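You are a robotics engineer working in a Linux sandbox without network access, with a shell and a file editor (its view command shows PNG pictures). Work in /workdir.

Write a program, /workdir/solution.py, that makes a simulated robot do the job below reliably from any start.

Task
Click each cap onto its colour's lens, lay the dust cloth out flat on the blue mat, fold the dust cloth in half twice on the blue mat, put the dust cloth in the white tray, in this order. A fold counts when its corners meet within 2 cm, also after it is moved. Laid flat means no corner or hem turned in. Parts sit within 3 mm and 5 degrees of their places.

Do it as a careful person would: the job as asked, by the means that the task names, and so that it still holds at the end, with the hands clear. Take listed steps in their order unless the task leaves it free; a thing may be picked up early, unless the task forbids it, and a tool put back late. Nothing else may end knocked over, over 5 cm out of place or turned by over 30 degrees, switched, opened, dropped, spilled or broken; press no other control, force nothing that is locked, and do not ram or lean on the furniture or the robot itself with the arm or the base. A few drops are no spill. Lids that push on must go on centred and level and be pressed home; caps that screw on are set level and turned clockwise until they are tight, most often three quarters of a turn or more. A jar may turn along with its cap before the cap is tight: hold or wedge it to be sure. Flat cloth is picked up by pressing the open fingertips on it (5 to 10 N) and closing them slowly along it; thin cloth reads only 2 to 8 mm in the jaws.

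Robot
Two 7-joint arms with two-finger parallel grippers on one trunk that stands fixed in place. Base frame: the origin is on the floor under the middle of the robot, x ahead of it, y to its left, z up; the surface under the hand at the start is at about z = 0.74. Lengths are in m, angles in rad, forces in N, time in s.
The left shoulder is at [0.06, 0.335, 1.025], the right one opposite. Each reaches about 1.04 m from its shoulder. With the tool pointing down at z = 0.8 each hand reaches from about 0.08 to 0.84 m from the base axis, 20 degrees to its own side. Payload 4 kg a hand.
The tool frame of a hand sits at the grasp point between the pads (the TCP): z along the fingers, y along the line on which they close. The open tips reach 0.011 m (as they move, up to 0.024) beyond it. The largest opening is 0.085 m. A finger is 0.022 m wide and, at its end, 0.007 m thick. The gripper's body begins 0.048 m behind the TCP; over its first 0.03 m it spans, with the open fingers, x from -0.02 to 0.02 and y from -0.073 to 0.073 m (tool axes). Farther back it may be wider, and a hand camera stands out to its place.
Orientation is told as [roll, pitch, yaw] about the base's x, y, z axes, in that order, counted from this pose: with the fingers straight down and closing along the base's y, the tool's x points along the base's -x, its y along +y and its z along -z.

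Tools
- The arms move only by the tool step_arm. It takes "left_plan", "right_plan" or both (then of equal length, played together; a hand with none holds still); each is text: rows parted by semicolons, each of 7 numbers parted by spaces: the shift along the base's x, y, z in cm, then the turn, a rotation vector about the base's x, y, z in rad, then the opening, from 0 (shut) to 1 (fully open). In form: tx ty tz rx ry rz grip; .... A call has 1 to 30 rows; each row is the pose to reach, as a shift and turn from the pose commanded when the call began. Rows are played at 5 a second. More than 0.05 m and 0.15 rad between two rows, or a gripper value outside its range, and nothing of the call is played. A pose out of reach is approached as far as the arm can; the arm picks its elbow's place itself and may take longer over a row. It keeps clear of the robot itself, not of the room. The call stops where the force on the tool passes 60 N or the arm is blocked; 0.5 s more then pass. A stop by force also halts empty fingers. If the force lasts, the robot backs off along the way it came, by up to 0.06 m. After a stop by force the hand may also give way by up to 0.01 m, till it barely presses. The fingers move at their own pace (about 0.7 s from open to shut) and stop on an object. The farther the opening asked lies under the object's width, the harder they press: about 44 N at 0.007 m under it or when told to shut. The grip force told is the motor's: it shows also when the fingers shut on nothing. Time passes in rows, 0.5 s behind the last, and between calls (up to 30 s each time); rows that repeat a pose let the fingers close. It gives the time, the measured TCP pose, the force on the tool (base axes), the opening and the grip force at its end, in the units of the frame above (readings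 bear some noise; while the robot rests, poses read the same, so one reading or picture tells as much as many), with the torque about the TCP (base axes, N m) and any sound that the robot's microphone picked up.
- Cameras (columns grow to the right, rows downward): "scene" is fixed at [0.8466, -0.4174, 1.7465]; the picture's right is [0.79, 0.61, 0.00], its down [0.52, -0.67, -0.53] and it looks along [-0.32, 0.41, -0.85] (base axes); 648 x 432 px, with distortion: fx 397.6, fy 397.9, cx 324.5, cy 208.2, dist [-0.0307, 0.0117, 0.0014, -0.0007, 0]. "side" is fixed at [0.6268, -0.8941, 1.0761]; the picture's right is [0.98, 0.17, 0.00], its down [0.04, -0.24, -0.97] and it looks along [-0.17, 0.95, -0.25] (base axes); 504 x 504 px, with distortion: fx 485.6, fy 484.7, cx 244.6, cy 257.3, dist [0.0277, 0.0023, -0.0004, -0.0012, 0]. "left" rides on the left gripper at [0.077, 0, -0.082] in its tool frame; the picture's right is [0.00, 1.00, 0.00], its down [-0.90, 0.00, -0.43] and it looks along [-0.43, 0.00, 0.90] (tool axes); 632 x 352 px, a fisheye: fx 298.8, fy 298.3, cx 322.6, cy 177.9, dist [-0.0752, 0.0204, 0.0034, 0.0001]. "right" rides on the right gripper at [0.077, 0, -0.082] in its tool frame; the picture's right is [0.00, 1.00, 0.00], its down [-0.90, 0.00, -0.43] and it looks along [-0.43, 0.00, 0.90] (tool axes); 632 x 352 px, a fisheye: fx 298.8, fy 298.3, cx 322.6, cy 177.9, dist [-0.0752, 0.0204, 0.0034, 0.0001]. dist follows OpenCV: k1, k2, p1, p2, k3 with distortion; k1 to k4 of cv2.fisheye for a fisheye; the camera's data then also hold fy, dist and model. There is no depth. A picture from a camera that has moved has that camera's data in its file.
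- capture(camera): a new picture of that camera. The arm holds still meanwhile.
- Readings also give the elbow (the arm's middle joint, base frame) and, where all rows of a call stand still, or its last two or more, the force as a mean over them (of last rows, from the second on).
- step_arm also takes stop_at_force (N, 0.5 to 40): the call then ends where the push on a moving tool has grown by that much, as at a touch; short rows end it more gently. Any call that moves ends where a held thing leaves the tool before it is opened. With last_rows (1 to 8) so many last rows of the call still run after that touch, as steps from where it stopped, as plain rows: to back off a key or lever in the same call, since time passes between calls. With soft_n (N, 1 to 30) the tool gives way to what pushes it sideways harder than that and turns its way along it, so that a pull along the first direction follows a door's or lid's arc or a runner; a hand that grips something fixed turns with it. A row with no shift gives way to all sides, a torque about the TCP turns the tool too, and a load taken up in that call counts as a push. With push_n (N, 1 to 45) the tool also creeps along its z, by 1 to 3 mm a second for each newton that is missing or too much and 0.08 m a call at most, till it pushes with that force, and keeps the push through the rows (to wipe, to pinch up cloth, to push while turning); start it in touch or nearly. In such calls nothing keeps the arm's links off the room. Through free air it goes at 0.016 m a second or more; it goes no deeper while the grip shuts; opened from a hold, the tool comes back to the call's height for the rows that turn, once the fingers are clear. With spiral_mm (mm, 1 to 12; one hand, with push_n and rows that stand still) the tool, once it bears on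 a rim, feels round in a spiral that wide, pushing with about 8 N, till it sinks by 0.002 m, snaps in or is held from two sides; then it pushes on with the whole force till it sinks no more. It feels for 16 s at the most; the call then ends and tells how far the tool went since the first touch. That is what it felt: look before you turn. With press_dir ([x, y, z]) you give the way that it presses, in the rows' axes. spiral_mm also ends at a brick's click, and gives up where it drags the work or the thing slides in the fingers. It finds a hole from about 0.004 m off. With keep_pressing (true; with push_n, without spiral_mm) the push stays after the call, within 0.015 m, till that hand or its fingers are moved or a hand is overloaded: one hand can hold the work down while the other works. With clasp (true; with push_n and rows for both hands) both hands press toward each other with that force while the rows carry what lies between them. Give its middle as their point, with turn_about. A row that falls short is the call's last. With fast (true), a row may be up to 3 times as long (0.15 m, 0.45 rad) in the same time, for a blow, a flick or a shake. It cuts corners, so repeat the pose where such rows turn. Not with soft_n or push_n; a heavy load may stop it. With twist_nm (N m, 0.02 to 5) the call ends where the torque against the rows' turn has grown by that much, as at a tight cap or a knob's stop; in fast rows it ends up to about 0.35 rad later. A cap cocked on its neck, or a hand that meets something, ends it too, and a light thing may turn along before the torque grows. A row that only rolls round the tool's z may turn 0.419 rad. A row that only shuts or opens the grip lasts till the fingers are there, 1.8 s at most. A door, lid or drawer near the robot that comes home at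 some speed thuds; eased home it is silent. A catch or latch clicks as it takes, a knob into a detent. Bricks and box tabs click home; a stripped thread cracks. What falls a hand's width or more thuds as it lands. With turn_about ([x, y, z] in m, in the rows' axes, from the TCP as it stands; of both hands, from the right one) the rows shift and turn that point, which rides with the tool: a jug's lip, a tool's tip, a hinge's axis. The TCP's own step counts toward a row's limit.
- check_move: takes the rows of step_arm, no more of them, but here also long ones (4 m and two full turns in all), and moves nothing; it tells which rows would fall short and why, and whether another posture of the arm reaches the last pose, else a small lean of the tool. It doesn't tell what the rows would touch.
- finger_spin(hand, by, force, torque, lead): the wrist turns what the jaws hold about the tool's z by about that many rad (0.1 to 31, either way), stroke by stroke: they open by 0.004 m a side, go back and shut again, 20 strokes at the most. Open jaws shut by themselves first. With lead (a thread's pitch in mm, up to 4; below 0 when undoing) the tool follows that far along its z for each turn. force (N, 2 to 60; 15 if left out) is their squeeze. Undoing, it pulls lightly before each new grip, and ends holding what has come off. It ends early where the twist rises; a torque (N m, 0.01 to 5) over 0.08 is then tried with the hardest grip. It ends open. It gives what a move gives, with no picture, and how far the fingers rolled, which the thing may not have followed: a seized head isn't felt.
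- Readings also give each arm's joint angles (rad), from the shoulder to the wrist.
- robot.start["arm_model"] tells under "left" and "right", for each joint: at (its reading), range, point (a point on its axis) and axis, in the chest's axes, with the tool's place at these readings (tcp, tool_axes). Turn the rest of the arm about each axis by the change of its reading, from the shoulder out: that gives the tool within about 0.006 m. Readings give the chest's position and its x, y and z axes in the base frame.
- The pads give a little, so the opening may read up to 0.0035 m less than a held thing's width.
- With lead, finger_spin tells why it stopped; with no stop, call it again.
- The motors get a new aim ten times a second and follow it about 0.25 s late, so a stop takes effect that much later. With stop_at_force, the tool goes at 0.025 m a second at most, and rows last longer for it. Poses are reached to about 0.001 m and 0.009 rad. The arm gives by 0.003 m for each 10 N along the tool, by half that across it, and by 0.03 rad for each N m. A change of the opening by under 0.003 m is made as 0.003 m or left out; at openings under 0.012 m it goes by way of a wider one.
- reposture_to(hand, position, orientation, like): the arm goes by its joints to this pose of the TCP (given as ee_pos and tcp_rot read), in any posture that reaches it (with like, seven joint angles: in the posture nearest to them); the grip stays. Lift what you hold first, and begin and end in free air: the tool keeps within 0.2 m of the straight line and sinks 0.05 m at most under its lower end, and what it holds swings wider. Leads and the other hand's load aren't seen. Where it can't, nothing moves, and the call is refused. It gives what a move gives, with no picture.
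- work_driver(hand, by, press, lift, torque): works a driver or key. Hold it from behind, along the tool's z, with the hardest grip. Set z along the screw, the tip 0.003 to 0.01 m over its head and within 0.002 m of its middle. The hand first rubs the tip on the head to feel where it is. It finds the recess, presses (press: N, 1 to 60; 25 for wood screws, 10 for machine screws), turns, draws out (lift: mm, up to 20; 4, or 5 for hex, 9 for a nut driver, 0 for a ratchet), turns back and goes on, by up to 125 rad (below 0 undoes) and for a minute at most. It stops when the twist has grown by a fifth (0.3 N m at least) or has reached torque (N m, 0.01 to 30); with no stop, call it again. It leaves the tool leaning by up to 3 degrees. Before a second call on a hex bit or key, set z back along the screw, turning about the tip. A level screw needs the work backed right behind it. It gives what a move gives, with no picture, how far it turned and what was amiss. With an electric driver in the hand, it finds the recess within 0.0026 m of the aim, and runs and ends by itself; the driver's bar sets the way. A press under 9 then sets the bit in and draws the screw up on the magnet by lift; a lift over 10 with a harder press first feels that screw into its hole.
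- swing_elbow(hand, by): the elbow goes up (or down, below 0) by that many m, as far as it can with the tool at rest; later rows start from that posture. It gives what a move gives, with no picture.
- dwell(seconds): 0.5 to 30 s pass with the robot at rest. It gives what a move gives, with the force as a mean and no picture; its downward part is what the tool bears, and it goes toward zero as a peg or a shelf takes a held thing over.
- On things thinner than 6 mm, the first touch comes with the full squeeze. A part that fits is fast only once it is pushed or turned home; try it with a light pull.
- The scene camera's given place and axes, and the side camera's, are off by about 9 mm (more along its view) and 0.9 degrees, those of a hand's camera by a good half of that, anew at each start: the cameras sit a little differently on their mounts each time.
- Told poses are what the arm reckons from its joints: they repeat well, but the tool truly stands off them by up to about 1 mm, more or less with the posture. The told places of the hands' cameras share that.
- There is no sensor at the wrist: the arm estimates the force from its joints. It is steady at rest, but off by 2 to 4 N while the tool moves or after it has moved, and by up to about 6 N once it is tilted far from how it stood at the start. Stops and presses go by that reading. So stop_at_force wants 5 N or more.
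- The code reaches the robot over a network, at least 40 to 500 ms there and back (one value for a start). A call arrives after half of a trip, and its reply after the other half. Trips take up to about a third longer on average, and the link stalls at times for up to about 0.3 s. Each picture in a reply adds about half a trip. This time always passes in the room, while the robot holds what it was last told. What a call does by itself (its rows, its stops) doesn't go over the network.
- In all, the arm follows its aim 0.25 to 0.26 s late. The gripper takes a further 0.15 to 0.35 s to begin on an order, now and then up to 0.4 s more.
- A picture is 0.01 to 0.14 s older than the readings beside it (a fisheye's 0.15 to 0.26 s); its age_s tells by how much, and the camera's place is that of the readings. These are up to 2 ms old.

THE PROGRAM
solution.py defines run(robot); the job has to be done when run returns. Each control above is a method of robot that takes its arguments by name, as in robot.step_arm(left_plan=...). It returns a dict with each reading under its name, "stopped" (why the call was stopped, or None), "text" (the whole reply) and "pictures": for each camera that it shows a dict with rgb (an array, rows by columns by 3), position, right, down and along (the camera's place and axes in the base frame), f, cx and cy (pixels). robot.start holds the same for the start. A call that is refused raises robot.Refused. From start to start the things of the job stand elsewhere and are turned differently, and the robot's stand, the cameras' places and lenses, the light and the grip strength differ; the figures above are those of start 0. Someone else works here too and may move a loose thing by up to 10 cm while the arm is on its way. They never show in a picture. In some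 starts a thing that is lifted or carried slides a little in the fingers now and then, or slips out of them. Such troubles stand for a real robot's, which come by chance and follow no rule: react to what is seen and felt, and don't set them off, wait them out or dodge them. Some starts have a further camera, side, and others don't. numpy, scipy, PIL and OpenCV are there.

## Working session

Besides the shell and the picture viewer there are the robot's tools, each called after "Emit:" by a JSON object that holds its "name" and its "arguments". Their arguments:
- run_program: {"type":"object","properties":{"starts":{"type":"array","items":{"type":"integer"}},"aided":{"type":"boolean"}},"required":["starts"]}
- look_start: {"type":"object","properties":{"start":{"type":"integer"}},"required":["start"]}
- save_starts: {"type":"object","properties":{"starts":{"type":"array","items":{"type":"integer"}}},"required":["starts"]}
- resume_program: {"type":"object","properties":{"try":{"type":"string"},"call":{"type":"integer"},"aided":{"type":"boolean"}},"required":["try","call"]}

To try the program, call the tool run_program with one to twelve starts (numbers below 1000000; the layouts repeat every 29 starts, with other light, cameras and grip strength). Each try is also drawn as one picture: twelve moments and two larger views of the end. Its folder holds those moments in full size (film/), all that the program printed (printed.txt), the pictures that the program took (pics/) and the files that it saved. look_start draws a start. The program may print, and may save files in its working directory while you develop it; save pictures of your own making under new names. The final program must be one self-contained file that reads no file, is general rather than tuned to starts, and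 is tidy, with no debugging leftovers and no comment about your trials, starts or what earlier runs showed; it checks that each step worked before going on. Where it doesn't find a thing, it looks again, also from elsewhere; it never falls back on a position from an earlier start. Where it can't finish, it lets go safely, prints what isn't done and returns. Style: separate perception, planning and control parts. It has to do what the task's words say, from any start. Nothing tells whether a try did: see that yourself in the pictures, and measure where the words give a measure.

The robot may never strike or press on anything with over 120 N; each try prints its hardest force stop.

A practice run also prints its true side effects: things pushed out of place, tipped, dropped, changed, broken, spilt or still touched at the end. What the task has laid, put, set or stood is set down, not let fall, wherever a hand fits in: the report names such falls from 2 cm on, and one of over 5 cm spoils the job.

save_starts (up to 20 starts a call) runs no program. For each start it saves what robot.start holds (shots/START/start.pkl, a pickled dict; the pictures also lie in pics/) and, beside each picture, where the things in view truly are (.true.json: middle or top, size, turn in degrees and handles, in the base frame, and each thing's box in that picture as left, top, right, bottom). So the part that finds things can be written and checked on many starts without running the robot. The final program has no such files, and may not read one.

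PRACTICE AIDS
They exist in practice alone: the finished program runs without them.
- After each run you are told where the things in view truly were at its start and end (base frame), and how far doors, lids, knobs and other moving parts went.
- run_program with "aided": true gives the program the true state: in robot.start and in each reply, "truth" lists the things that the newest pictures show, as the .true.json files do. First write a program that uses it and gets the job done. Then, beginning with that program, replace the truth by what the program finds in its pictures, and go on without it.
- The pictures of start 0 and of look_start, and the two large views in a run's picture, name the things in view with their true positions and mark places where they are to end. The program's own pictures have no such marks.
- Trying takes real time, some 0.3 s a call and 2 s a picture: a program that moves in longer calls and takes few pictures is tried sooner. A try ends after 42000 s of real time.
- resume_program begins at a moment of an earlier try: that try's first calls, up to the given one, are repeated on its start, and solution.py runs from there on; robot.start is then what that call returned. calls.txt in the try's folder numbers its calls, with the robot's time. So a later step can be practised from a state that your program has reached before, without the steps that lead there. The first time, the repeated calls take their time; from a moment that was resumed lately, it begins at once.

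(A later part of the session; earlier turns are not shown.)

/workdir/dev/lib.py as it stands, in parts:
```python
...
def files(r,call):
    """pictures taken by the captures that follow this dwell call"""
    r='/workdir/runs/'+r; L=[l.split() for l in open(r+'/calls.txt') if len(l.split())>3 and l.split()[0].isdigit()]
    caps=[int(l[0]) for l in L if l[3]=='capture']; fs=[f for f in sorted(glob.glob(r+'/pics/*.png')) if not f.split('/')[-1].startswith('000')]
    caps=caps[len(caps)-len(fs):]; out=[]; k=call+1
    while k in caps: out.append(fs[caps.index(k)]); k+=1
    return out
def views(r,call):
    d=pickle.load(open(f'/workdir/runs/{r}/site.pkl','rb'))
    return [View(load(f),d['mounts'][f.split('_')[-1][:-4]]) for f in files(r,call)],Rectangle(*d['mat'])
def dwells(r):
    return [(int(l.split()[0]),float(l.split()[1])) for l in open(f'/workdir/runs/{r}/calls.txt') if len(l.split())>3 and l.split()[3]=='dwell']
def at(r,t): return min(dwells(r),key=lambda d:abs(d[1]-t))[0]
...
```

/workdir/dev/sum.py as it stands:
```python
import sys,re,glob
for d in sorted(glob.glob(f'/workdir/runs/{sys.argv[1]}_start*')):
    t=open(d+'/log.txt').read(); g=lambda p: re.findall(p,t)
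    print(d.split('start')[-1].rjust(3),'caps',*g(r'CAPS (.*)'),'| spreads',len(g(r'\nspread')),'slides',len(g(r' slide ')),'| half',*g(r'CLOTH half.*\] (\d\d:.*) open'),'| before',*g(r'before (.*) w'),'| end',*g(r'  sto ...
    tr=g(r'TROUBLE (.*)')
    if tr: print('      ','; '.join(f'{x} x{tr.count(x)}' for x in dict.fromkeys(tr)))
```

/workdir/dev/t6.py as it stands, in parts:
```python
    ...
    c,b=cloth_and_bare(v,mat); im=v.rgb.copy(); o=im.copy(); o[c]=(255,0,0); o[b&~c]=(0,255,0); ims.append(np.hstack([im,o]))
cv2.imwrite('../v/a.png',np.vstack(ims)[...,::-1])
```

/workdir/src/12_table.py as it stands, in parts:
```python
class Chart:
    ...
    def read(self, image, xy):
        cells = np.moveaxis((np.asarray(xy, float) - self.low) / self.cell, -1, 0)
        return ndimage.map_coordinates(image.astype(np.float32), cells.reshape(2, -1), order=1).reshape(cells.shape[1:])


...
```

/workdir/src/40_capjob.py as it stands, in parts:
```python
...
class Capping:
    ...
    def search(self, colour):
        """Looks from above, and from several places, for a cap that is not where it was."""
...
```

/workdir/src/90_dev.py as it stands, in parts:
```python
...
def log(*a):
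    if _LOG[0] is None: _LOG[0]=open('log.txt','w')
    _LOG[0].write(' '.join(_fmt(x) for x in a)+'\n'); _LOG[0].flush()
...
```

Emit:
{"name": "run_program", "arguments": {"starts": [26,23,3,20,10,5], "aided": true}}

```text
start 26: the program ran to its end; ended at 448 s after 240 calls; force stops 0; side effects: none; picture: runs/159_start26/film.png
truly, at the start (base frame, m): purple lens cap middle [0.732, -0.282, 0.746], turned 120.0 degrees; red lens cap middle [0.648, -0.287, 0.746], turned -174.0 degrees; yellow lens cap middle [0.447, -0.266, 0.746], turned -52.0 degrees; green lens cap middle [0.497, -0.421, 0.746], turned 167.0 degrees; blue lens cap middle [0.566, -0.297, 0.746], turned -166.0 degrees; dust cloth middle [0.639, 0.078, 0.751], its own corners [[0.485, -0.102, 0.743], [0.642, -0.056, 0.743], [0.8, 0.25, 0.761], [0.658, 0.205, 0.743]], 39% lying open; blue mat top [0.675, 0.09, 0.742], turned -90.0 degrees; white tray top [0.68, 0.485, 0.744], turned -87.0 degrees; chamber cover middle [0.58, -0.47, 0.757], turned -90.0 degrees
truly, at the end (base frame, m): purple lens cap middle [0.503, -0.22, 0.776], turned 114.0 degrees; red lens cap middle [0.555, -0.22, 0.782], turned -174.0 degrees; yellow lens cap middle [0.611, -0.22, 0.79], turned -35.0 degrees; green lens cap middle [0.67, -0.22, 0.778], turned 162.0 degrees; blue lens cap middle [0.733, -0.22, 0.786], turned 143.0 degrees; dust cloth middle [0.672, 0.484, 0.748], its own corners [[0.568, 0.546, 0.745], [0.57, 0.539, 0.748], [0.572, 0.535, 0.752], [0.573, 0.547, 0.745]], 27% lying open; blue mat top [0.675, 0.09, 0.742], turned -90.0 degrees; white tray top [0.68, 0.485, 0.744], turned -87.0 degrees; chamber cover middle [0.58, -0.47, 0.757], turned -90.0 degrees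; white tray middle [0.68, 0.485, 0.755], turned -87.0 degrees; scrap tray middle [0.72, -0.47, 0.751], turned -90.0 degrees
Done: the lenses are capped and the folded cloth is in the tray.

start 23: the program ran to its end; ended at 515 s after 272 calls; force stops 0; side effects: none; picture: runs/159_start23/film.png
truly, at the start (base frame, m): purple lens cap middle [0.77, -0.499, 0.746], turned 80.0 degrees; red lens cap middle [0.753, -0.433, 0.746], turned 13.0 degrees; yellow lens cap middle [0.481, -0.471, 0.746], turned -97.0 degrees; green lens cap middle [0.671, -0.453, 0.746], turned 61.0 degrees; blue lens cap middle [0.569, -0.453, 0.746], turned -61.0 degrees; dust cloth middle [0.667, -0.033, 0.751], its own corners [[0.587, -0.256, 0.743], [0.718, -0.159, 0.743], [0.754, 0.185, 0.762], [0.638, 0.092, 0.743]], 38% lying open; blue mat top [0.675, -0.06, 0.742], turned -90.0 degrees; white tray top [0.698, 0.343, 0.744], turned -88.0 degrees; chamber cover middle [0.58, -0.62, 0.757], turned -90.0 degrees; scrap tray middle [0.72, -0.62, 0.751], turned -90.0 degrees
truly, at the end (base frame, m): purple lens cap middle [0.503, -0.37, 0.776], turned 97.0 degrees; red lens cap middle [0.555, -0.37, 0.782], turned 32.0 degrees; yellow lens cap middle [0.611, -0.37, 0.79], turned -132.0 degrees; green lens cap middle [0.67, -0.37, 0.778], turned 45.0 degrees; blue lens cap middle [0.733, -0.37, 0.786], turned 24.0 degrees; dust cloth middle [0.692, 0.343, 0.749], its own corners [[0.588, 0.407, 0.746], [0.589, 0.401, 0.748], [0.592, 0.398, 0.752], [0.593, 0.406, 0.745]], 27% lying open; blue mat top [0.675, -0.06, 0.742], turned -90.0 degrees; white tray top [0.698, 0.343, 0.744], turned -88.0 degrees; white tray middle [0.698, 0.343, 0.755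], turned -88.0 degrees; chamber cover middle [0.58, -0.62, 0.757], turned -90.0 degrees; scrap tray middle [0.72, -0.62, 0.751], turned -90.0 degrees
red cap: it was not between the fingers
blue cap: it has slid in the fingers
Done: the lenses are capped and the folded cloth is in the tray.

start 3: the program ran to its end; ended at 633 s after 366 calls; force stops 0; side effects: none; picture: runs/159_start3/film.png
truly, at the start (base frame, m): purple lens cap middle [0.68, -0.404, 0.746], turned -147.0 degrees; red lens cap middle [0.59, -0.352, 0.746], turned 109.0 degrees; yellow lens cap middle [0.658, -0.336, 0.746], turned -20.0 degrees; green lens cap middle [0.749, -0.363, 0.746], turned -108.0 degrees; blue lens cap middle [0.487, -0.395, 0.746], turned -19.0 degrees; dust cloth middle [0.631, 0.083, 0.751], its own corners [[0.51, -0.122, 0.743], [0.657, -0.049, 0.743], [0.758, 0.28, 0.761], [0.627, 0.211, 0.743]], 38% lying open; blue mat top [0.675, 0.04, 0.742], turned -90.0 degrees; white tray top [0.673, 0.436, 0.744], turned -91.0 degrees; chamber cover middle [0.58, -0.52, 0.757], turned -90.0 degrees; scrap tray middle [0.72, -0.52, 0.751], turned -90.0 degrees
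truly, at the end (base frame, m): purple lens cap middle [0.503, -0.27, 0.776], turned -123.0 degrees; red lens cap middle [0.555, -0.27, 0.782], turned 135.0 degrees; yellow lens cap middle [0.611, -0.27, 0.79], turned 12.0 degrees; green lens cap middle [0.67, -0.27, 0.778], turned -119.0 degrees; blue lens cap middle [0.733, -0.27, 0.786], turned 72.0 degrees; dust cloth middle [0.778, -0.008, 0.751], its own corners [[0.852, 0.129, 0.775], [0.839, 0.153, 0.743], [0.839, -0.092, 0.761], [0.584, -0.133, 0.747]], 55% lying open; blue mat top [0.675, 0.04, 0.742], turned -90.0 degrees; white tray top [0.673, 0.436, 0.744], turned -91.0 degrees; chamber cover middle [0.58, -0.52, 0.757], turned -90.0 degrees; white tray middle [0.673, 0.436, 0.755], turned -91.0 degrees; scrap tray middle [0.72, -0.52, 0.751], turned -90.0 degrees
yellow cap: it was not between the fingers
cloth: an arm could not go on
cloth: a corner is not where it was
cloth: a corner is not where it was
cloth: a corner is not where it was
Not done: folding the cloth, putting the cloth in the tray.

start 20: the program ran to its end; ended at 551 s after 277 calls; force stops 0; side effects: none; picture: runs/159_start20/film.png
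truly, at the start (base frame, m): purple lens cap middle [0.679, -0.394, 0.746], turned -60.0 degrees; red lens cap middle [0.584, -0.353, 0.746], turned -91.0 degrees; yellow lens cap middle [0.474, -0.479, 0.746], turned 30.0 degrees; green lens cap middle [0.746, -0.381, 0.746], turned 132.0 degrees; blue lens cap middle [0.493, -0.363, 0.746], turned -162.0 degrees; dust cloth middle [0.616, 0.021, 0.751], its own corners [[0.486, -0.178, 0.743], [0.635, -0.114, 0.743], [0.755, 0.211, 0.76], [0.618, 0.148, 0.743]], 39% lying open; blue mat top [0.675, 0.04, 0.742], turned -90.0 degrees; white tray top [0.613, 0.445, 0.744], turned -89.0 degrees; chamber cover middle [0.58, -0.52, 0.757], turned -90.0 degrees; scrap tray middle [0.72, -0.52, 0.751], turned -90.0 degrees
truly, at the end (base frame, m): purple lens cap middle [0.503, -0.27, 0.776], turned -38.0 degrees; red lens cap middle [0.555, -0.27, 0.782], turned -113.0 degrees; yellow lens cap middle [0.611, -0.27, 0.79], turned 29.0 degrees; green lens cap middle [0.67, -0.27, 0.778], turned 161.0 degrees; blue lens cap middle [0.733, -0.27, 0.786], turned -93.0 degrees; dust cloth middle [0.608, 0.443, 0.748], its own corners [[0.503, 0.505, 0.745], [0.504, 0.5, 0.75], [0.506, 0.493, 0.752], [0.51, 0.507, 0.745]], 26% lying open; blue mat top [0.675, 0.04, 0.742], turned -90.0 degrees; white tray top [0.613, 0.445, 0.744], turned -89.0 degrees; chamber cover middle [0.58, -0.52, 0.757], turned -90.0 degrees; white tray middle [0.613, 0.445, 0.755], turned -89.0 degrees; scrap tray middle [0.72, -0.52, 0.751], turned -90.0 degrees
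Done: the lenses are capped and the folded cloth is in the tray.

start 10: the program ran to its end; ended at 441 s after 248 calls; force stops 0; side effects: none; picture: runs/159_start10/film.png
truly, at the start (base frame, m): purple lens cap middle [0.492, -0.493, 0.746], turned 87.0 degrees; red lens cap middle [0.463, -0.393, 0.746], turned 129.0 degrees; yellow lens cap middle [0.538, -0.421, 0.746], turned -98.0 degrees; green lens cap middle [0.746, -0.416, 0.746], turned -86.0 degrees; blue lens cap middle [0.662, -0.394, 0.746], turned -164.0 degrees; dust cloth middle [0.634, 0.02, 0.751], its own corners [[0.554, -0.204, 0.743], [0.687, -0.106, 0.743], [0.722, 0.237, 0.761], [0.605, 0.144, 0.743]], 39% lying open; blue mat top [0.675, -0.01, 0.742], turned -90.0 degrees; white tray top [0.602, 0.39, 0.744], turned -89.0 degrees; chamber cover middle [0.58, -0.57, 0.757], turned -90.0 degrees; scrap tray middle [0.72, -0.57, 0.751], turned -90.0 degrees
truly, at the end (base frame, m): purple lens cap middle [0.503, -0.32, 0.776], turned 161.0 degrees; red lens cap middle [0.555, -0.32, 0.782], turned 82.0 degrees; yellow lens cap middle [0.611, -0.32, 0.79], turned -99.0 degrees; green lens cap middle [0.67, -0.32, 0.778], turned -58.0 degrees; blue lens cap middle [0.733, -0.32, 0.786], turned 155.0 degrees; dust cloth middle [0.599, 0.396, 0.749], its own corners [[0.492, 0.455, 0.746], [0.494, 0.449, 0.748], [0.498, 0.444, 0.752], [0.498, 0.455, 0.745]], 27% lying open; blue mat top [0.675, -0.01, 0.742], turned -90.0 degrees; white tray top [0.602, 0.39, 0.744], turned -89.0 degrees; chamber cover middle [0.58, -0.57, 0.757], turned -90.0 degrees; white tray middle [0.602, 0.39, 0.755], turned -89.0 degrees; scrap tray middle [0.72, -0.57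, 0.751], turned -90.0 degrees
Done: the lenses are capped and the folded cloth is in the tray.

start 5: the program ran to its end; ended at 409 s after 240 calls; force stops 0; side effects: none; picture: runs/159_start5/film.png
truly, at the start (base frame, m): purple lens cap middle [0.689, -0.5, 0.746], turned -97.0 degrees; red lens cap middle [0.638, -0.474, 0.746], turned -36.0 degrees; yellow lens cap middle [0.476, -0.456, 0.746], turned 136.0 degrees; green lens cap middle [0.747, -0.465, 0.746], turned 13.0 degrees; blue lens cap middle [0.55, -0.464, 0.746], turned -94.0 degrees; dust cloth middle [0.68, -0.08, 0.751], its own corners [[0.527, -0.262, 0.743], [0.684, -0.214, 0.743], [0.839, 0.092, 0.763], [0.696, 0.047, 0.743]], 39% lying open; blue mat top [0.675, -0.06, 0.742], turned -90.0 degrees; white tray top [0.597, 0.33, 0.744], turned -93.0 degrees; chamber cover middle [0.58, -0.62, 0.757], turned -90.0 degrees; scrap tray middle [0.72, -0.62, 0.751], turned -90.0 degrees; white tray middle [0.597, 0.33, 0.755], turned -93.0 degrees
truly, at the end (base frame, m): purple lens cap middle [0.503, -0.37, 0.776], turned -80.0 degrees; red lens cap middle [0.555, -0.37, 0.782], turned -65.0 degrees; yellow lens cap middle [0.611, -0.37, 0.79], turned 148.0 degrees; green lens cap middle [0.67, -0.37, 0.778], turned 36.0 degrees; blue lens cap middle [0.733, -0.37, 0.786], turned -55.0 degrees; dust cloth middle [0.591, 0.33, 0.748], its own corners [[0.49, 0.4, 0.745], [0.489, 0.389, 0.748], [0.493, 0.384, 0.751], [0.497, 0.401, 0.745]], 27% lying open; blue mat top [0.675, -0.06, 0.742], turned -90.0 degrees; white tray top [0.597, 0.33, 0.744], turned -93.0 degrees; white tray middle [0.597, 0.33, 0.755], turned -93.0 degrees; chamber cover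 middle [0.58, -0.62, 0.757], turned -90.0 degrees; scrap tray middle [0.72, -0.62, 0.751], turned -90.0 degrees
Done: the lenses are capped and the folded cloth is in the tray.
```

```bash
cd /workdir; python3 dev/sum.py 159; grep -v "grasp\|carry\|push depth\| seat\|straighten" runs/159_start3/log.txt | cut -c1-230 | sed -n 1,70p
```

```text
 10 caps () 215.0000 | spreads 1 slides 1 | half 21:3 30:2 | before [-1.3 -5.2] [1.2 -8.9] [4.0 0.5] max 12 | end [1.9 -6.0] [5.9 -11.1] [6.0 -0.1] max 14 | () 440.5000
 20 caps () 283.6000 | spreads 1 slides 1 | half 21:2 30:2 | before [-1.6 -3.2] [1.1 -7.9] [7.7 3.0] max 15 | end [0.9 -5.0] [2.7 -12.1] [7.0 1.8] max 16 | () 551.0000
 23 caps () 286.8000 | spreads 1 slides 1 | half 21:3 30:2 | before [-0.7 -4.1] [1.5 -5.9] [4.8 2.4] max 10 | end [0.8 -6.0] [3.7 -9.1] [5.0 -1.2] max 12 | () 514.7000
       red it was not between the fingers x1; blue it has slid in the fingers x1
 26 caps () 235.5000 | spreads 1 slides 1 | half 21:4 30:1 | before [-1.3 -6.2] [0.9 -8.0] [3.9 1.4] max 12 | end [1.6 -7.1] [3.4 -11.2] [5.0 0.7] max 14 | () 447.8000
  3 caps () 209.8000 | spreads 7 slides 0 | half | before | end | (folding the cloth putting the cloth in the tray) 633.4000
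       yellow it was not between the fingers x1; an arm could not go on x1; a corner is not where it was x3
  5 caps () 213.4000 | spreads 1 slides 1 | half 21:2 30:2 | before [-2.9 -7.5] [1.6 -10.9] [5.6 2.8] max 16 | end [-0.5 -11.0] [3.8 -15.8] [6.9 1.3] max 18 | () 409.0000
purple ([681 -403] 0.0140) yaw -1.0 merit 9
  STEP t=48.7 stopped in row 1 (right hand): the force on the tool changed by as much as was asked; the commanded pose now l  r [0.5031, -0.2687, 0.8074] F[-0.3, 0.0, 1.9] w0.0000
 press 1 [-13.4 -2.2 45] [-0.2 -0.1 22]
red ([590 -351] 0.0162) yaw -1.2 merit 9
  STEP t=95.7 stopped in row 1 (right hand): the force on the tool changed by as much as was asked; the commanded pose now l  r [0.5554, -0.2695, 0.8133] F[0.3, 0.3, 1.3] w0.0000
 press 1 [-13.4 -3.5 44] [0.1 -0.4 22]
yellow ([658 -335] 0.0181) yaw 2.3 merit 8
TROUBLE yellow it was not between the fingers
yellow ([626 -387] 0.0187) yaw 1.4 merit 9
  STEP t=140.5 stopped in row 1 (right hand): the force on the tool changed by as much as was asked; the commanded pose now l  r [0.6117, -0.2693, 0.8213] F[0.5, 0.4, 0.0] w0.0000
 press 1 [-15.8 -1.3 44] [0.2 -0.5 23]
green ([750 -362] 0.0200) yaw 1.2 merit 8
  STEP t=174.7 stopped in row 1 (right hand): the force on the tool changed by as much as was asked; the commanded pose now l  r [0.671, -0.2683, 0.8094] F[-0.2, 0.3, 1.5] w0.0000
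 press 1 [-18.5 -1.5 46] [0.1 -0.1 22]
blue ([487 -394] 0.0218) yaw -2.3 merit 8
CAPS () 209.8000
 CLOTH overview t218 [510 -122 743] [657 -49 743] [758 280 761] [627 211 743]  open 0.38 top 0.775
flat? False (- - - -) area 0.368
spread (1.3500 4.3300 5.6300) ([658 -49] [508 -121])
 corner right 0.19 moved [1.3 0.7] err [-0.7 1.3]
 pinch 0.000 ((r c0 w1.6 [-2.5 1.7 17.8]))
 corner right 0.67 moved [-1.1 23] err [-5.8 -3.3]
 pinch 0.000 ((r c0 w2.4 [-6.8 0.9 -9.2]))
 corner left 0.07 moved [-10.5 -10.4] err [0.0 -1.3]
  STEP t=260.6  (GAP 0.009) l [0.6369, -0.0396, 0.7718] F[1.9, -1.2, -0.6] w0.0381
  STEP t=265.1  (GAP 0.009) l [0.6399, -0.0387, 0.7693] F[-0.8, 0.4, 9.1] w0.0024
  STEP t=266.0  (GAP 0.011) l [0.6371, -0.039, 0.7858] F[0.9, -2.4, -0.2] w0.0019
 pinch 0.000 ((l c1 w1.9 [3.5 0.0 -2.1]))
 laid ((l c1 w1.9 [5.2 0.2 -2.4]) (r c0 w2.4 [-4.1 0.2 -9.4]))
 CLOTH overview t286 [828 -156 753] [822 135 758] [519 128 743] [530 -169 743]  open 0.91 top 0.758
flat? False (0.00 - - 0.20) area 0.882
spread (3.3500 7.8000) ([517 130] [529 -168])
 corner right 0.05 moved [0.0 -0.2] err [-1.0 0.9]
 pinch 0.000 ((r c3 w2.4 [-11.1 0.5 0.8]))
 corner left 0.16 moved [-13.7 -23] err [-0.9 -0.2]
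 pinch 0.000 ((l c2 w2.4 [-22 -0.3 -3.8]))
  STEP t=324.9 stopped in row 28 (left hand): the arm was blocked; the commanded pose is now the measured one  l [0.8525, 0.1117, 0.7795] F[1.4, -6.7, 0.5] w0.0024 | r [0.8481, -0.1084, 0.7749] F[0.4, 5.4, -0.3] w0.0024
TROUBLE an arm could not go on
 CLOTH then t325 [584 -182 748] [561 114 752] [860 132 761] [856 -113 752]  open 0.74 top 0.776
  STEP t=328.2  (GAP 0.014) l [0.8376, 0.1189, 0.8984] F[1.1, -1.7, -1.7] w0.0251
 CLOTH overview t342 [585 -183 748] [558 112 752] [778 77 744] [863 -130 745]  open 0.76 top 0.775
flat? False (0.11 - - 0.32) area 0.768
spread (0.9700 3.5100 7.7700) ([556 118] [862 119])
 corner right 0.27 moved [-6.6 -2.5] err [77 40]
 pinch 0.000 ((r c2 w3.5 [-49 -4.2 -24]))
 corner left 0.20 moved [14.0 4.4] err [-3.8 0.9]
 pinch 0.000 ((l c1 w1.6 [-17.9 -0.3 -5.3]))
 corner left 0.42 moved [6.5 13.3] err [2.7 -0.8]
 pinch 0.000 ((l c1 w1.6 [-21 -0.6 -10.2]))
 corner left 0.32 moved [3.8 12.9] err [3.4 0.1]
 pinch 0.000 ((l c1 w2.4 [-13.9 -0.6 -13.5]))
 laid ((l c1 w1.9 [-14.2 -0.5 -14.0]) (r c2 w3.2 [-50 -7.4 -16.1]))
 CLOTH overview t424 [645 186 749] [905 151 752] [865 -97 795] [632 -102 743]  open 0.76 top 0.795
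flat? False (- - - -) area 0.745
spread (2.6400 4.6600) ([878 -149] [629 -144])
 corner right 0.27 moved [1.3 0.0] err [-2.0 -42]
 pinch 0.000 ((r c3 w3.2 [-16.7 -11.2 12.7]))
TROUBLE a corner is not where it was
 CLOTH then t444 [633 176 749] [919 149 752] [889 -108 745] [636 -112 760]  open 0.78 top 0.800
 CLOTH overview t465 [633 176 749] [919 149 752] [892 -119 745] [616 -98 744]  open 0.82 top 0.772
flat? False (- - - -) area 0.808
 pinch 0.000 ((r c3 w3.2 [33 3.0 -9.2]))
 CLOTH overview t494 [583 128 753] [640 116 743] 10:59 21:63 open 0.36 top 0.780
flat? False (- - - -) area 0.351
spread (1.2700 1.7400 1.8200) ([560 160] [725 44])
 corner right 0.40 moved [-5.5 3.3] err [39 -19.4]
 pinch 0.000 ((r c2 w2.7 [-17.4 -15.2 -0.5]))
 corner left 0.20 moved [-4.7 0.4] err [-28 29]
 pinch 0.000 ((l c0 w2.7 [8.1 -0.8 -22]))
 laid ((l c0 w2.7 [4.6 0.4 -22]) (r c2 w2.7 [-27 -13.6 -0.1]))
```

```bash
cd /workdir; for s in 26 23 20 10 5; do echo == $s; grep "seen\|released\|scoop over\|before\|drawn\|scooped\|  stow" runs/159_start$s/log.txt | cut -c1-170; done; cat dev/film.py
```

```text
== 26
 scoop overhang 0.0354 (r c1 w2.9 [-13.0 -0.4 -19.0])
  seen ([6.7 -12.9] [-1.9 -10.8]) [-10.4 2.0] [9.6 -96] [9.6 -98] [-7.4 5.0]
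  seen ([6.8 0.0] [-8.2 1.6]) [0.9 9.1] [10.2 -42] [10.2 -42] [3.8 11.3]
  released [-1.2 7.8] [-2.4 1.6] [-0.2 -0.1] [2.7 9.3]
   stow [5.9 -2.3] [8.0 -0.4] [-0.8 4.0] max 12 w85.3
   before [-1.3 -6.2] [0.9 -8.0] [3.9 1.4] max 12 w85.3
   drawn [-8.2 -6.3] [-7.9 -8.3] [2.8 1.4] max 18 w59.0
 scoop overhang 0.0233 (l c3 w4.3 [-26 1.9 -21])
   scooped [-1.9 -7.4] [0.5 -10.0] [5.1 -0.2] max 15 w4.3
   stow [1.6 -7.1] [3.4 -11.2] [5.0 0.7] max 14 w85.3
== 23
 scoop overhang 0.0331 (r c1 w2.4 [-15.5 0.3 -16.0])
  seen ([0.5 -28] [-2.1 -25]) [-28 1.5] [10.5 -95] [11.5 -95] [-23 4.5]
  seen ([6.3 -2.6] [-13.0 -0.9]) [-3.5 14.3] [8.2 -41] [10.2 -38] [1.4 16.4]
  released [-3.2 6.0] [-3.7 1.9] [-1.5 0.2] [1.6 8.6]
   stow [4.0 -1.1] [6.0 0.8] [-1.8 5.1] max 10 w85.3
   before [-0.7 -4.1] [1.5 -5.9] [4.8 2.4] max 10 w85.3
   drawn [-9.3 -5.4] [-8.0 -7.3] [1.8 1.3] max 18 w59.9
 scoop overhang 0.0233 (l c3 w4.3 [-26 1.2 -17.6])
   scooped [-1.2 -5.2] [0.2 -8.1] [5.4 -2.2] max 11 w4.3
   stow [0.8 -6.0] [3.7 -9.1] [5.0 -1.2] max 12 w85.3
== 20
 scoop overhang 0.0365 (r c1 w2.5 [-13.3 0.6 -21])
  seen ([11.7 -9.0] [-6.1 -9.3]) [-7.1 7.1] [7.9 -96] [9.9 -98] [0.9 10.1]
  seen ([-0.2 -3.0] [-12.8 3.1]) [3.0 13.3] [10.1 -43] [12.1 -43] [9.8 15.9]
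  released [1.2 5.5] [-0.3 2.2] [2.5 -2.4] [8.8 8.7]
   stow [3.0 -2.1] [8.0 -0.2] [-1.8 8.0] max 15 w85.1
   before [-1.6 -3.2] [1.1 -7.9] [7.7 3.0] max 15 w85.1
   drawn [-12.4 -4.9] [-10.7 -9.7] [3.0 0.4] max 20 w59.1
 scoop overhang 0.0233 (l c3 w4.5 [-26 2.1 -14.8])
   scooped [-2.4 -4.4] [-0.6 -9.2] [6.8 2.0] max 17 w4.5
   stow [0.9 -5.0] [2.7 -12.1] [7.0 1.8] max 16 w84.8
== 10
 scoop overhang 0.0345 (r c1 w2.5 [-15.4 1.0 -16.8])
  seen ([7.0 -9.5] [-2.6 -8.1]) [-7.5 4.5] [10.5 -95] [12.5 -95] [-3.5 4.5]
  seen ([7.1 -0.4] [-8.6 1.0]) [1.1 10.9] [10.6 -40] [12.5 -39] [5.1 10.1]
  released [-0.7 10.3] [-2.0 5.1] [0.5 1.3] [3.3 10.8]
   stow [5.0 -2.1] [9.0 -0.1] [0.1 4.0] max 12 w85.1
   before [-1.3 -5.2] [1.2 -8.9] [4.0 0.5] max 12 w85.1
   drawn [-9.3 -5.4] [-7.7 -9.3] [2.3 -1.7] max 18 w59.1
 scoop overhang 0.0233 (l c3 w4.5 [-26 1.9 -17.1])
   scooped [-0.2 -5.1] [0.4 -9.0] [4.3 -1.4] max 12 w4.5
   stow [1.9 -6.0] [5.9 -11.1] [6.0 -0.1] max 14 w85.1
== 5
 scoop overhang 0.0349 (r c1 w2.3 [-12.3 0.5 -19.8])
  seen ([6.0 -18.2] [-3.8 -16.2]) [-17.7 4.2] [5.3 -98] [7.3 -99] [-13.7 7.2]
  seen ([9.6 -1.0] [-12.1 0.7]) [-1.2 13.3] [7.6 -42] [10.6 -42] [3.7 15.6]
  released [-2.5 7.9] [-5.4 0.4] [-0.8 -2.9] [3.1 10.9]
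   stow [7.2 -3.6] [11.0 0.6] [-2.3 5.9] max 16 w85.3
   before [-2.9 -7.5] [1.6 -10.9] [5.6 2.8] max 16 w85.3
   drawn [-10.7 -9.7] [-8.1 -13.4] [2.0 0.3] max 21 w59.2
 scoop overhang 0.0233 (l c2 w4.3 [-12.2 -1.4 -26])
   scooped [-1.6 -9.3] [1.0 -13.0] [6.1 -0.1] max 17 w4.3
   stow [-0.5 -11.0] [3.8 -15.8] [6.9 1.3] max 18 w85.3
import sys; sys.path.insert(0,'/workdir/dev')
from lib import *
r=glob.glob(f'/workdir/runs/{sys.argv[1]}_start*')[0]; n=int(sys.argv[2]); m=pickle.load(open(r+'/site.pkl','rb'))['mat']; cols=[]
for l,rr,sc in zip(*(sorted(glob.glob(f'{r}/pics/*{c}.png'))[-n:] for c in ('left','right','scene'))):
    v=View(load(sc),np.zeros(6)); c=v.project(np.array([0.54,m[1]-0.01,0.78])); k=np.linalg.norm(v.told_place-[0.54,m[1],0.78]); w=int(0.36*v.focal[0]/k)
    s=cv2.resize(cv2.getRectSubPix(v.rgb[:,:,::-1].copy(),(w,int(w*0.75)),tuple(map(float,c))),(320,240),interpolation=cv2.INTER_CUBIC)
    cols.append(np.vstack([cv2.resize(cv2.imread(f)[:,60:572],(320,220),interpolation=cv2.INTER_AREA) for f in (l,rr)]+[s]))
cols+=[cols[0]*0]*(-len(cols)%4)
cv2.imwrite('/workdir/v/a.png',np.vstack([np.hstack(cols[i:i+4]) for i in range(0,len(cols),4)]))
```

```bash
cd /workdir/dev && cat > ovs.py <<'E'
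"""ovs.py RUN t1 t2 ... : hand-camera pictures taken at those times"""
from lib import *
r=sys.argv[1]; rows=[]
for t in sys.argv[2:]:
    v,mat=views(r,at(r,float(t))); ims=[x.rgb[...,::-1] for x in v]
    while len(ims)<2: ims.append(np.zeros_like(ims[0]))
    im=np.hstack(ims[:2]).copy(); cv2.putText(im,t,(5,20),0,0.7,(0,0,255),2); rows.append(im)
cv2.imwrite('../v/a.png',np.vstack(rows))
E
python3 ovs.py 159_start3 218 286 342
```

```text
(no output)
```

View /workdir/v/a.png

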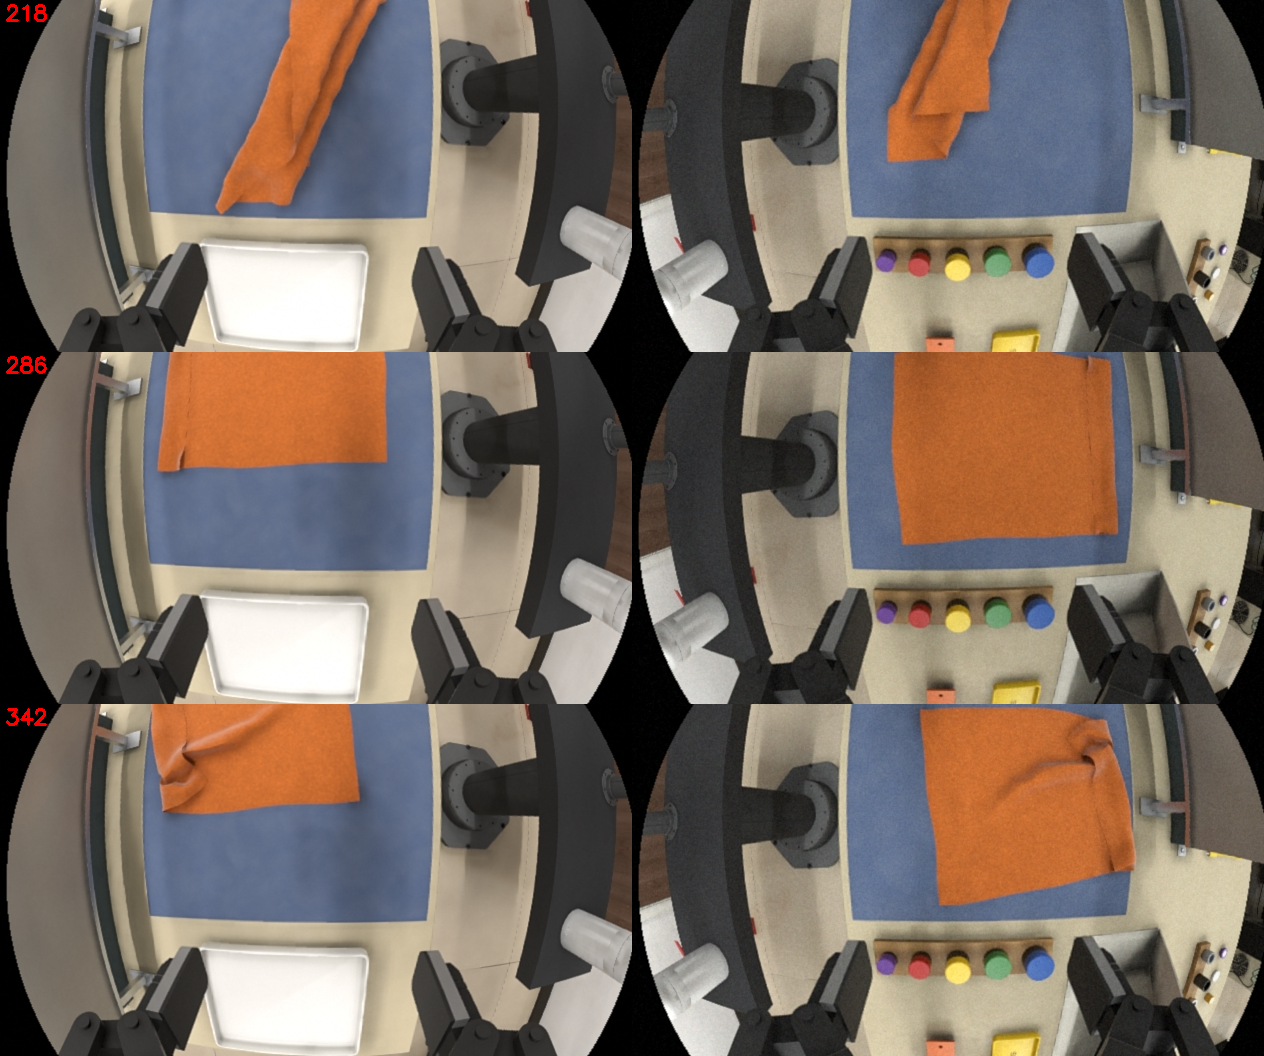

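```bash
cd /workdir; python3 - <<'E'
import glob,re
for d in sorted(glob.glob('runs/*_start*')):
    try: t=open(d+'/log.txt').read()
    except: continue
    if int(d[5:8])<86: continue
    m=re.search(r' laid (.*)\n((?:.*\n){0,3}?) CLOTH overview t\d+ (.*) open.*\nflat\? (\w+) .* area (.*)',t)
    if m: print(d[5:].replace('_start','/'),m[1].replace(' c0','').replace(' c1',''),' '.join(m[3].split('] ')[:2]),m[4][0],m[5])
E
```

```text
086/0 ((l w2.3 [7.0 1.0 -2.3]) (r w2.3 [-10.5 0.2 0.3])) [889 -99 745 [891 193 743 F 0.994
086/11 ((l w2.3 [1.9 7.9 10.6]) (r w2.3 [-9.6 0.8 -0.3])) [891 -143 743 [900 142 743 F 0.986
086/13 ((l w2.3 [-2.3 9.3 11.0]) (r w2.3 [-8.2 0.5 0.7])) [905 -141 743 [890 141 743 F 0.985
086/17 ((l w2.0 [6.5 0.5 -5.0]) (r w2.4 [-9.0 -0.1 0.5])) [895 -100 743 [912 190 741 F 0.993
086/21 ((l w2.5 [0.8 13.4 13.3]) (r w2.5 [-10.9 0.1 -0.4])) [908 -135 742 [900 144 743 F 0.984
086/4 ((l w2.5 [-2.8 10.9 12.5]) (r w2.5 [-7.1 0.3 1.8])) [894 -164 743 [892 120 743 F 0.974
086/6 ((l w1.9 [5.6 0.6 -0.0]) (r w2.2 [-10.6 -0.3 1.2])) [890 -217 744 [888 75 743 F 0.989
086/8 ((l w2.3 [3.3 1.7 10.1]) (r w2.3 [-11.5 1.0 0.2])) [890 -99 744 [895 191 743 F 0.990
089/1 ((l w2.5 [4.2 16.8 14.9]) (r w2.5 [-8.8 0.7 0.4])) [897 -159 743 [899 127 743 F 0.993
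089/14 ((l w2.9 [6.6 1.1 5.1]) (r w2.3 [-11.1 0.5 0.2])) [886 -218 743 [895 74 743 F 0.980
089/19 ((l w2.3 [2.4 2.0 9.7]) (r w1.7 [-13.2 0.2 4.7])) [893 -153 743 [893 139 743 F 0.991
089/7 ((l w2.4 [-2.3 9.9 8.5]) (r w2.4 [-11.6 0.7 0.7])) [892 -215 744 [893 72 743 F 0.982
091/10 ((l w2.5 [0.3 8.9 10.7]) (r w2.5 [-12.6 -0.3 0.4])) [898 -145 743 [900 139 743 F 0.987
091/12 ((l w1.9 [-0.5 8.3 10.0]) (r w2.4 [-10.3 0.8 -0.6])) [899 -141 743 [887 149 743 F 0.991
091/15 ((l w2.4 [1.9 0.4 -2.2]) (r w2.4 [-12.1 1.0 0.3])) [895 -149 743 [904 142 743 F 0.999
091/16 ((l w1.9 [-1.0 6.7 10.9]) (r w2.6 [-13.0 -0.0 0.9])) [891 -166 745 [895 125 743 F 0.978
091/18 ((l w2.4 [1.7 0.6 -17.1]) (r w2.4 [-10.8 0.5 -0.3])) [900 -90 743 [894 190 757 F 0.993
091/2 ((l w2.5 [4.3 -0.2 2.7]) (r w2.5 [-9.1 0.6 0.6])) [889 -168 743 [898 124 744 F 0.987
091/3 ((l w1.9 [5.7 0.5 7.2]) (r w2.4 [-12.6 0.1 0.8])) [892 -146 744 [890 147 743 F 0.984
091/9 ((l w2.4 [3.3 0.1 -0.1]) (r w2.4 [-9.6 0.6 0.6])) [893 -170 744 [893 122 746 F 0.989
122/10 ((l w2.5 [-5.3 10.3 10.9]) (r w2.5 [-12.4 -0.3 0.2])) [886 -146 745 [894 140 743 F 0.974
122/18 ((l w2.9 [6.4 0.3 -6.1]) (r w2.4 [-9.8 0.9 0.0])) [894 -96 743 [892 194 743 F 0.995
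122/20 ((l w2.0 [7.4 11.4 7.8]) (r w2.5 [-12.2 1.2 -0.0])) [894 -138 743 [909 141 747 F 0.983
122/23 ((l w2.4 [3.1 0.5 0.7]) (r w2.4 [-12.0 0.5 0.2])) [885 -169 745 [894 120 744 F 0.989
122/26 ((l w2.5 [-0.4 6.1 10.2]) (r w2.5 [-12.4 1.4 -0.1])) [891 -96 743 [891 194 743 F 0.983
122/3 ((l w2.4 [-0.1 4.7 10.6]) (r w2.4 [-9.6 -0.0 0.4])) [889 -143 745 [891 145 743 F 0.984
159/10 ((l w2.5 [-3.7 11.2 9.9]) (r w2.5 [-13.0 -0.2 0.8])) [890 -146 745 [893 137 743 F 0.979
159/20 ((l w2.5 [0.4 3.5 9.0]) (r w2.5 [-7.9 0.2 0.9])) [884 -144 745 [892 146 743 F 0.985
159/23 ((l w2.4 [-3.6 10.1 9.8]) (r w2.4 [-12.0 0.4 0.4])) [888 -166 745 [895 118 743 F 0.987
159/26 ((l w2.5 [-5.5 8.4 12.0]) (r w2.5 [-10.4 1.6 0.4])) [897 -97 743 [893 192 743 F 0.982
159/3 ((l w1.9 [5.2 0.2 -2.4]) (r w2.4 [-4.1 0.2 -9.4])) [828 -156 753 [822 135 758 F 0.882
159/5 ((l w2.3 [-1.5 9.4 8.5]) (r w2.3 [-8.9 1.2 2.2])) [893 -164 743 [890 125 743 F 0.976
```

```bash
cd /workdir; cat exp/s10.py; for r in 156 157 158; do for d in runs/${r}_start*; do echo $d; grep "VARIANT\|seen\|released\|scoop over" $d/log.txt | cut -c1-170; done; done; cat dev/t5.py; cd dev; python3 t5.py 159
```

```text
def run(robot):
    A,S=resumed(robot); W=ClothWork(A,S)
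    try:
        W.fold_again(W.halved(half_goal(S))); W.stow(); log('DONE')
    except Exception as t:
        import traceback; log('CRASH',traceback.format_exc()[-300:])
runs/156_start23
 scoop overhang 0.0350 (r c1 w2.7 [-12.7 1.4 -19.8])
  seen ([9.6 -3.3] [-4.4 -3.0])
  seen ([3.5 -1.1] [-7.1 1.6])
 scoop overhang 0.0233 (l c3 w4.9 [-25 1.3 -16.4])
runs/157_start26
 scoop overhang 0.0351 (r c1 w2.9 [-12.3 0.3 -18.7])
  seen ([19.7 -28] [2.1 -27]) [-27 -2.1] [7.5 -99] [9.5 -98] [-24 -1.1]
  seen ([0.4 -3.5] [-24 4.8]) [-0.8 22] [9.2 -45] [11.9 -42] [2.1 23]
  released [-4.2 2.3] [-2.4 -1.4] [0.8 -1.7] [-0.3 3.1]
 scoop overhang 0.0233 (l c3 w4.3 [-25 1.0 -17.3])
runs/158_start23
 scoop overhang 0.0350 (r c1 w2.7 [-13.1 0.6 -18.6])
  seen ([-1.0 -1.1] [-4.6 -1.5]) [-0.4 6.7] [9.6 -98] [11.6 -98] [1.6 4.7]
  seen ([1.1 -0.3] [-0.9 0.5]) [1.1 3.1] [7.9 -45] [10.9 -43] [3.1 1.1]
  released [0.5 4.1] [-2.4 1.1] [-0.3 -0.9] [2.6 2.2]
 scoop overhang 0.0233 (l c3 w4.3 [-25 1.5 -14.7])
from lib import *
rows=[]
for r in sys.argv[1:]:
    d=glob.glob(f'/workdir/runs/{r}_start*')[0]; L,R=(sorted(glob.glob(d+f'/pics/*_{c}.png')) for c in HANDS); L=[f for f in L if '/000' not in f]; R=[f for f in R if '/000' not in f]
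    im=[cv2.resize(cv2.imread(f)[:,90:542],(256,200),interpolation=cv2.INTER_AREA) for f in (L[0],R[1],L[1],R[2],R[3])]; rows.append(np.hstack(im))
cv2.imwrite('/workdir/v/a.png',np.vstack(rows))
```

```bash
cd /workdir; grep -n "reposture" runs/159_start23/calls.txt; awk 'NR>222 && NR<250' runs/159_start23/calls.txt | cut -c1-110; cd dev; cat > t5.py <<'E'
"""t5.py RUN_startS ...: the two looks of the second fold"""
from lib import *
rows=[]
for r in sys.argv[1:]:
    L=[l.split() for l in open(f'/workdir/runs/{r}/calls.txt') if len(l.split())>3 and l.split()[0].isdigit()]
    k=[int(l[0]) for l in L if l[3].startswith('reposture')][-1]
    ds=[c for c,t in dwells(r) if c>k][:2]; im=[]
    for c in ds: im+=[cv2.resize(cv2.imread(f)[:,70:562],(320,229),interpolation=cv2.INTER_AREA) for f in files(r,c)[:2]]
    rows.append(np.hstack(im))
cv2.imwrite('/workdir/v/a.png',np.vstack(rows))
E
python3 t5.py 159_start23 159_start20 159_start5
```

```text
227:227 414.4 s reposture_to
223 402.1 s step_arm
224 405.5 s step_arm
225 406.7 s dwell
226 407.0 s capture
227 414.4 s reposture_to
228 417.0 s step_arm
229 420.6 s step_arm
230 427.4 s step_arm
231 432.0 s step_arm
232 434.4 s step_arm
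233 435.7 s dwell
234 436.0 s capture
235 436.5 s capture
236 438.3 s step_arm
237 439.6 s dwell
238 439.9 s capture
239 440.4 s capture
240 442.7 s step_arm
241 444.5 s step_arm
242 446.3 s step_arm
243 447.5 s step_arm
244 450.9 s step_arm
245 452.2 s dwell
246 452.5 s capture
247 452.9 s capture
248 455.5 s step_arm
249 457.7 s step_arm
```

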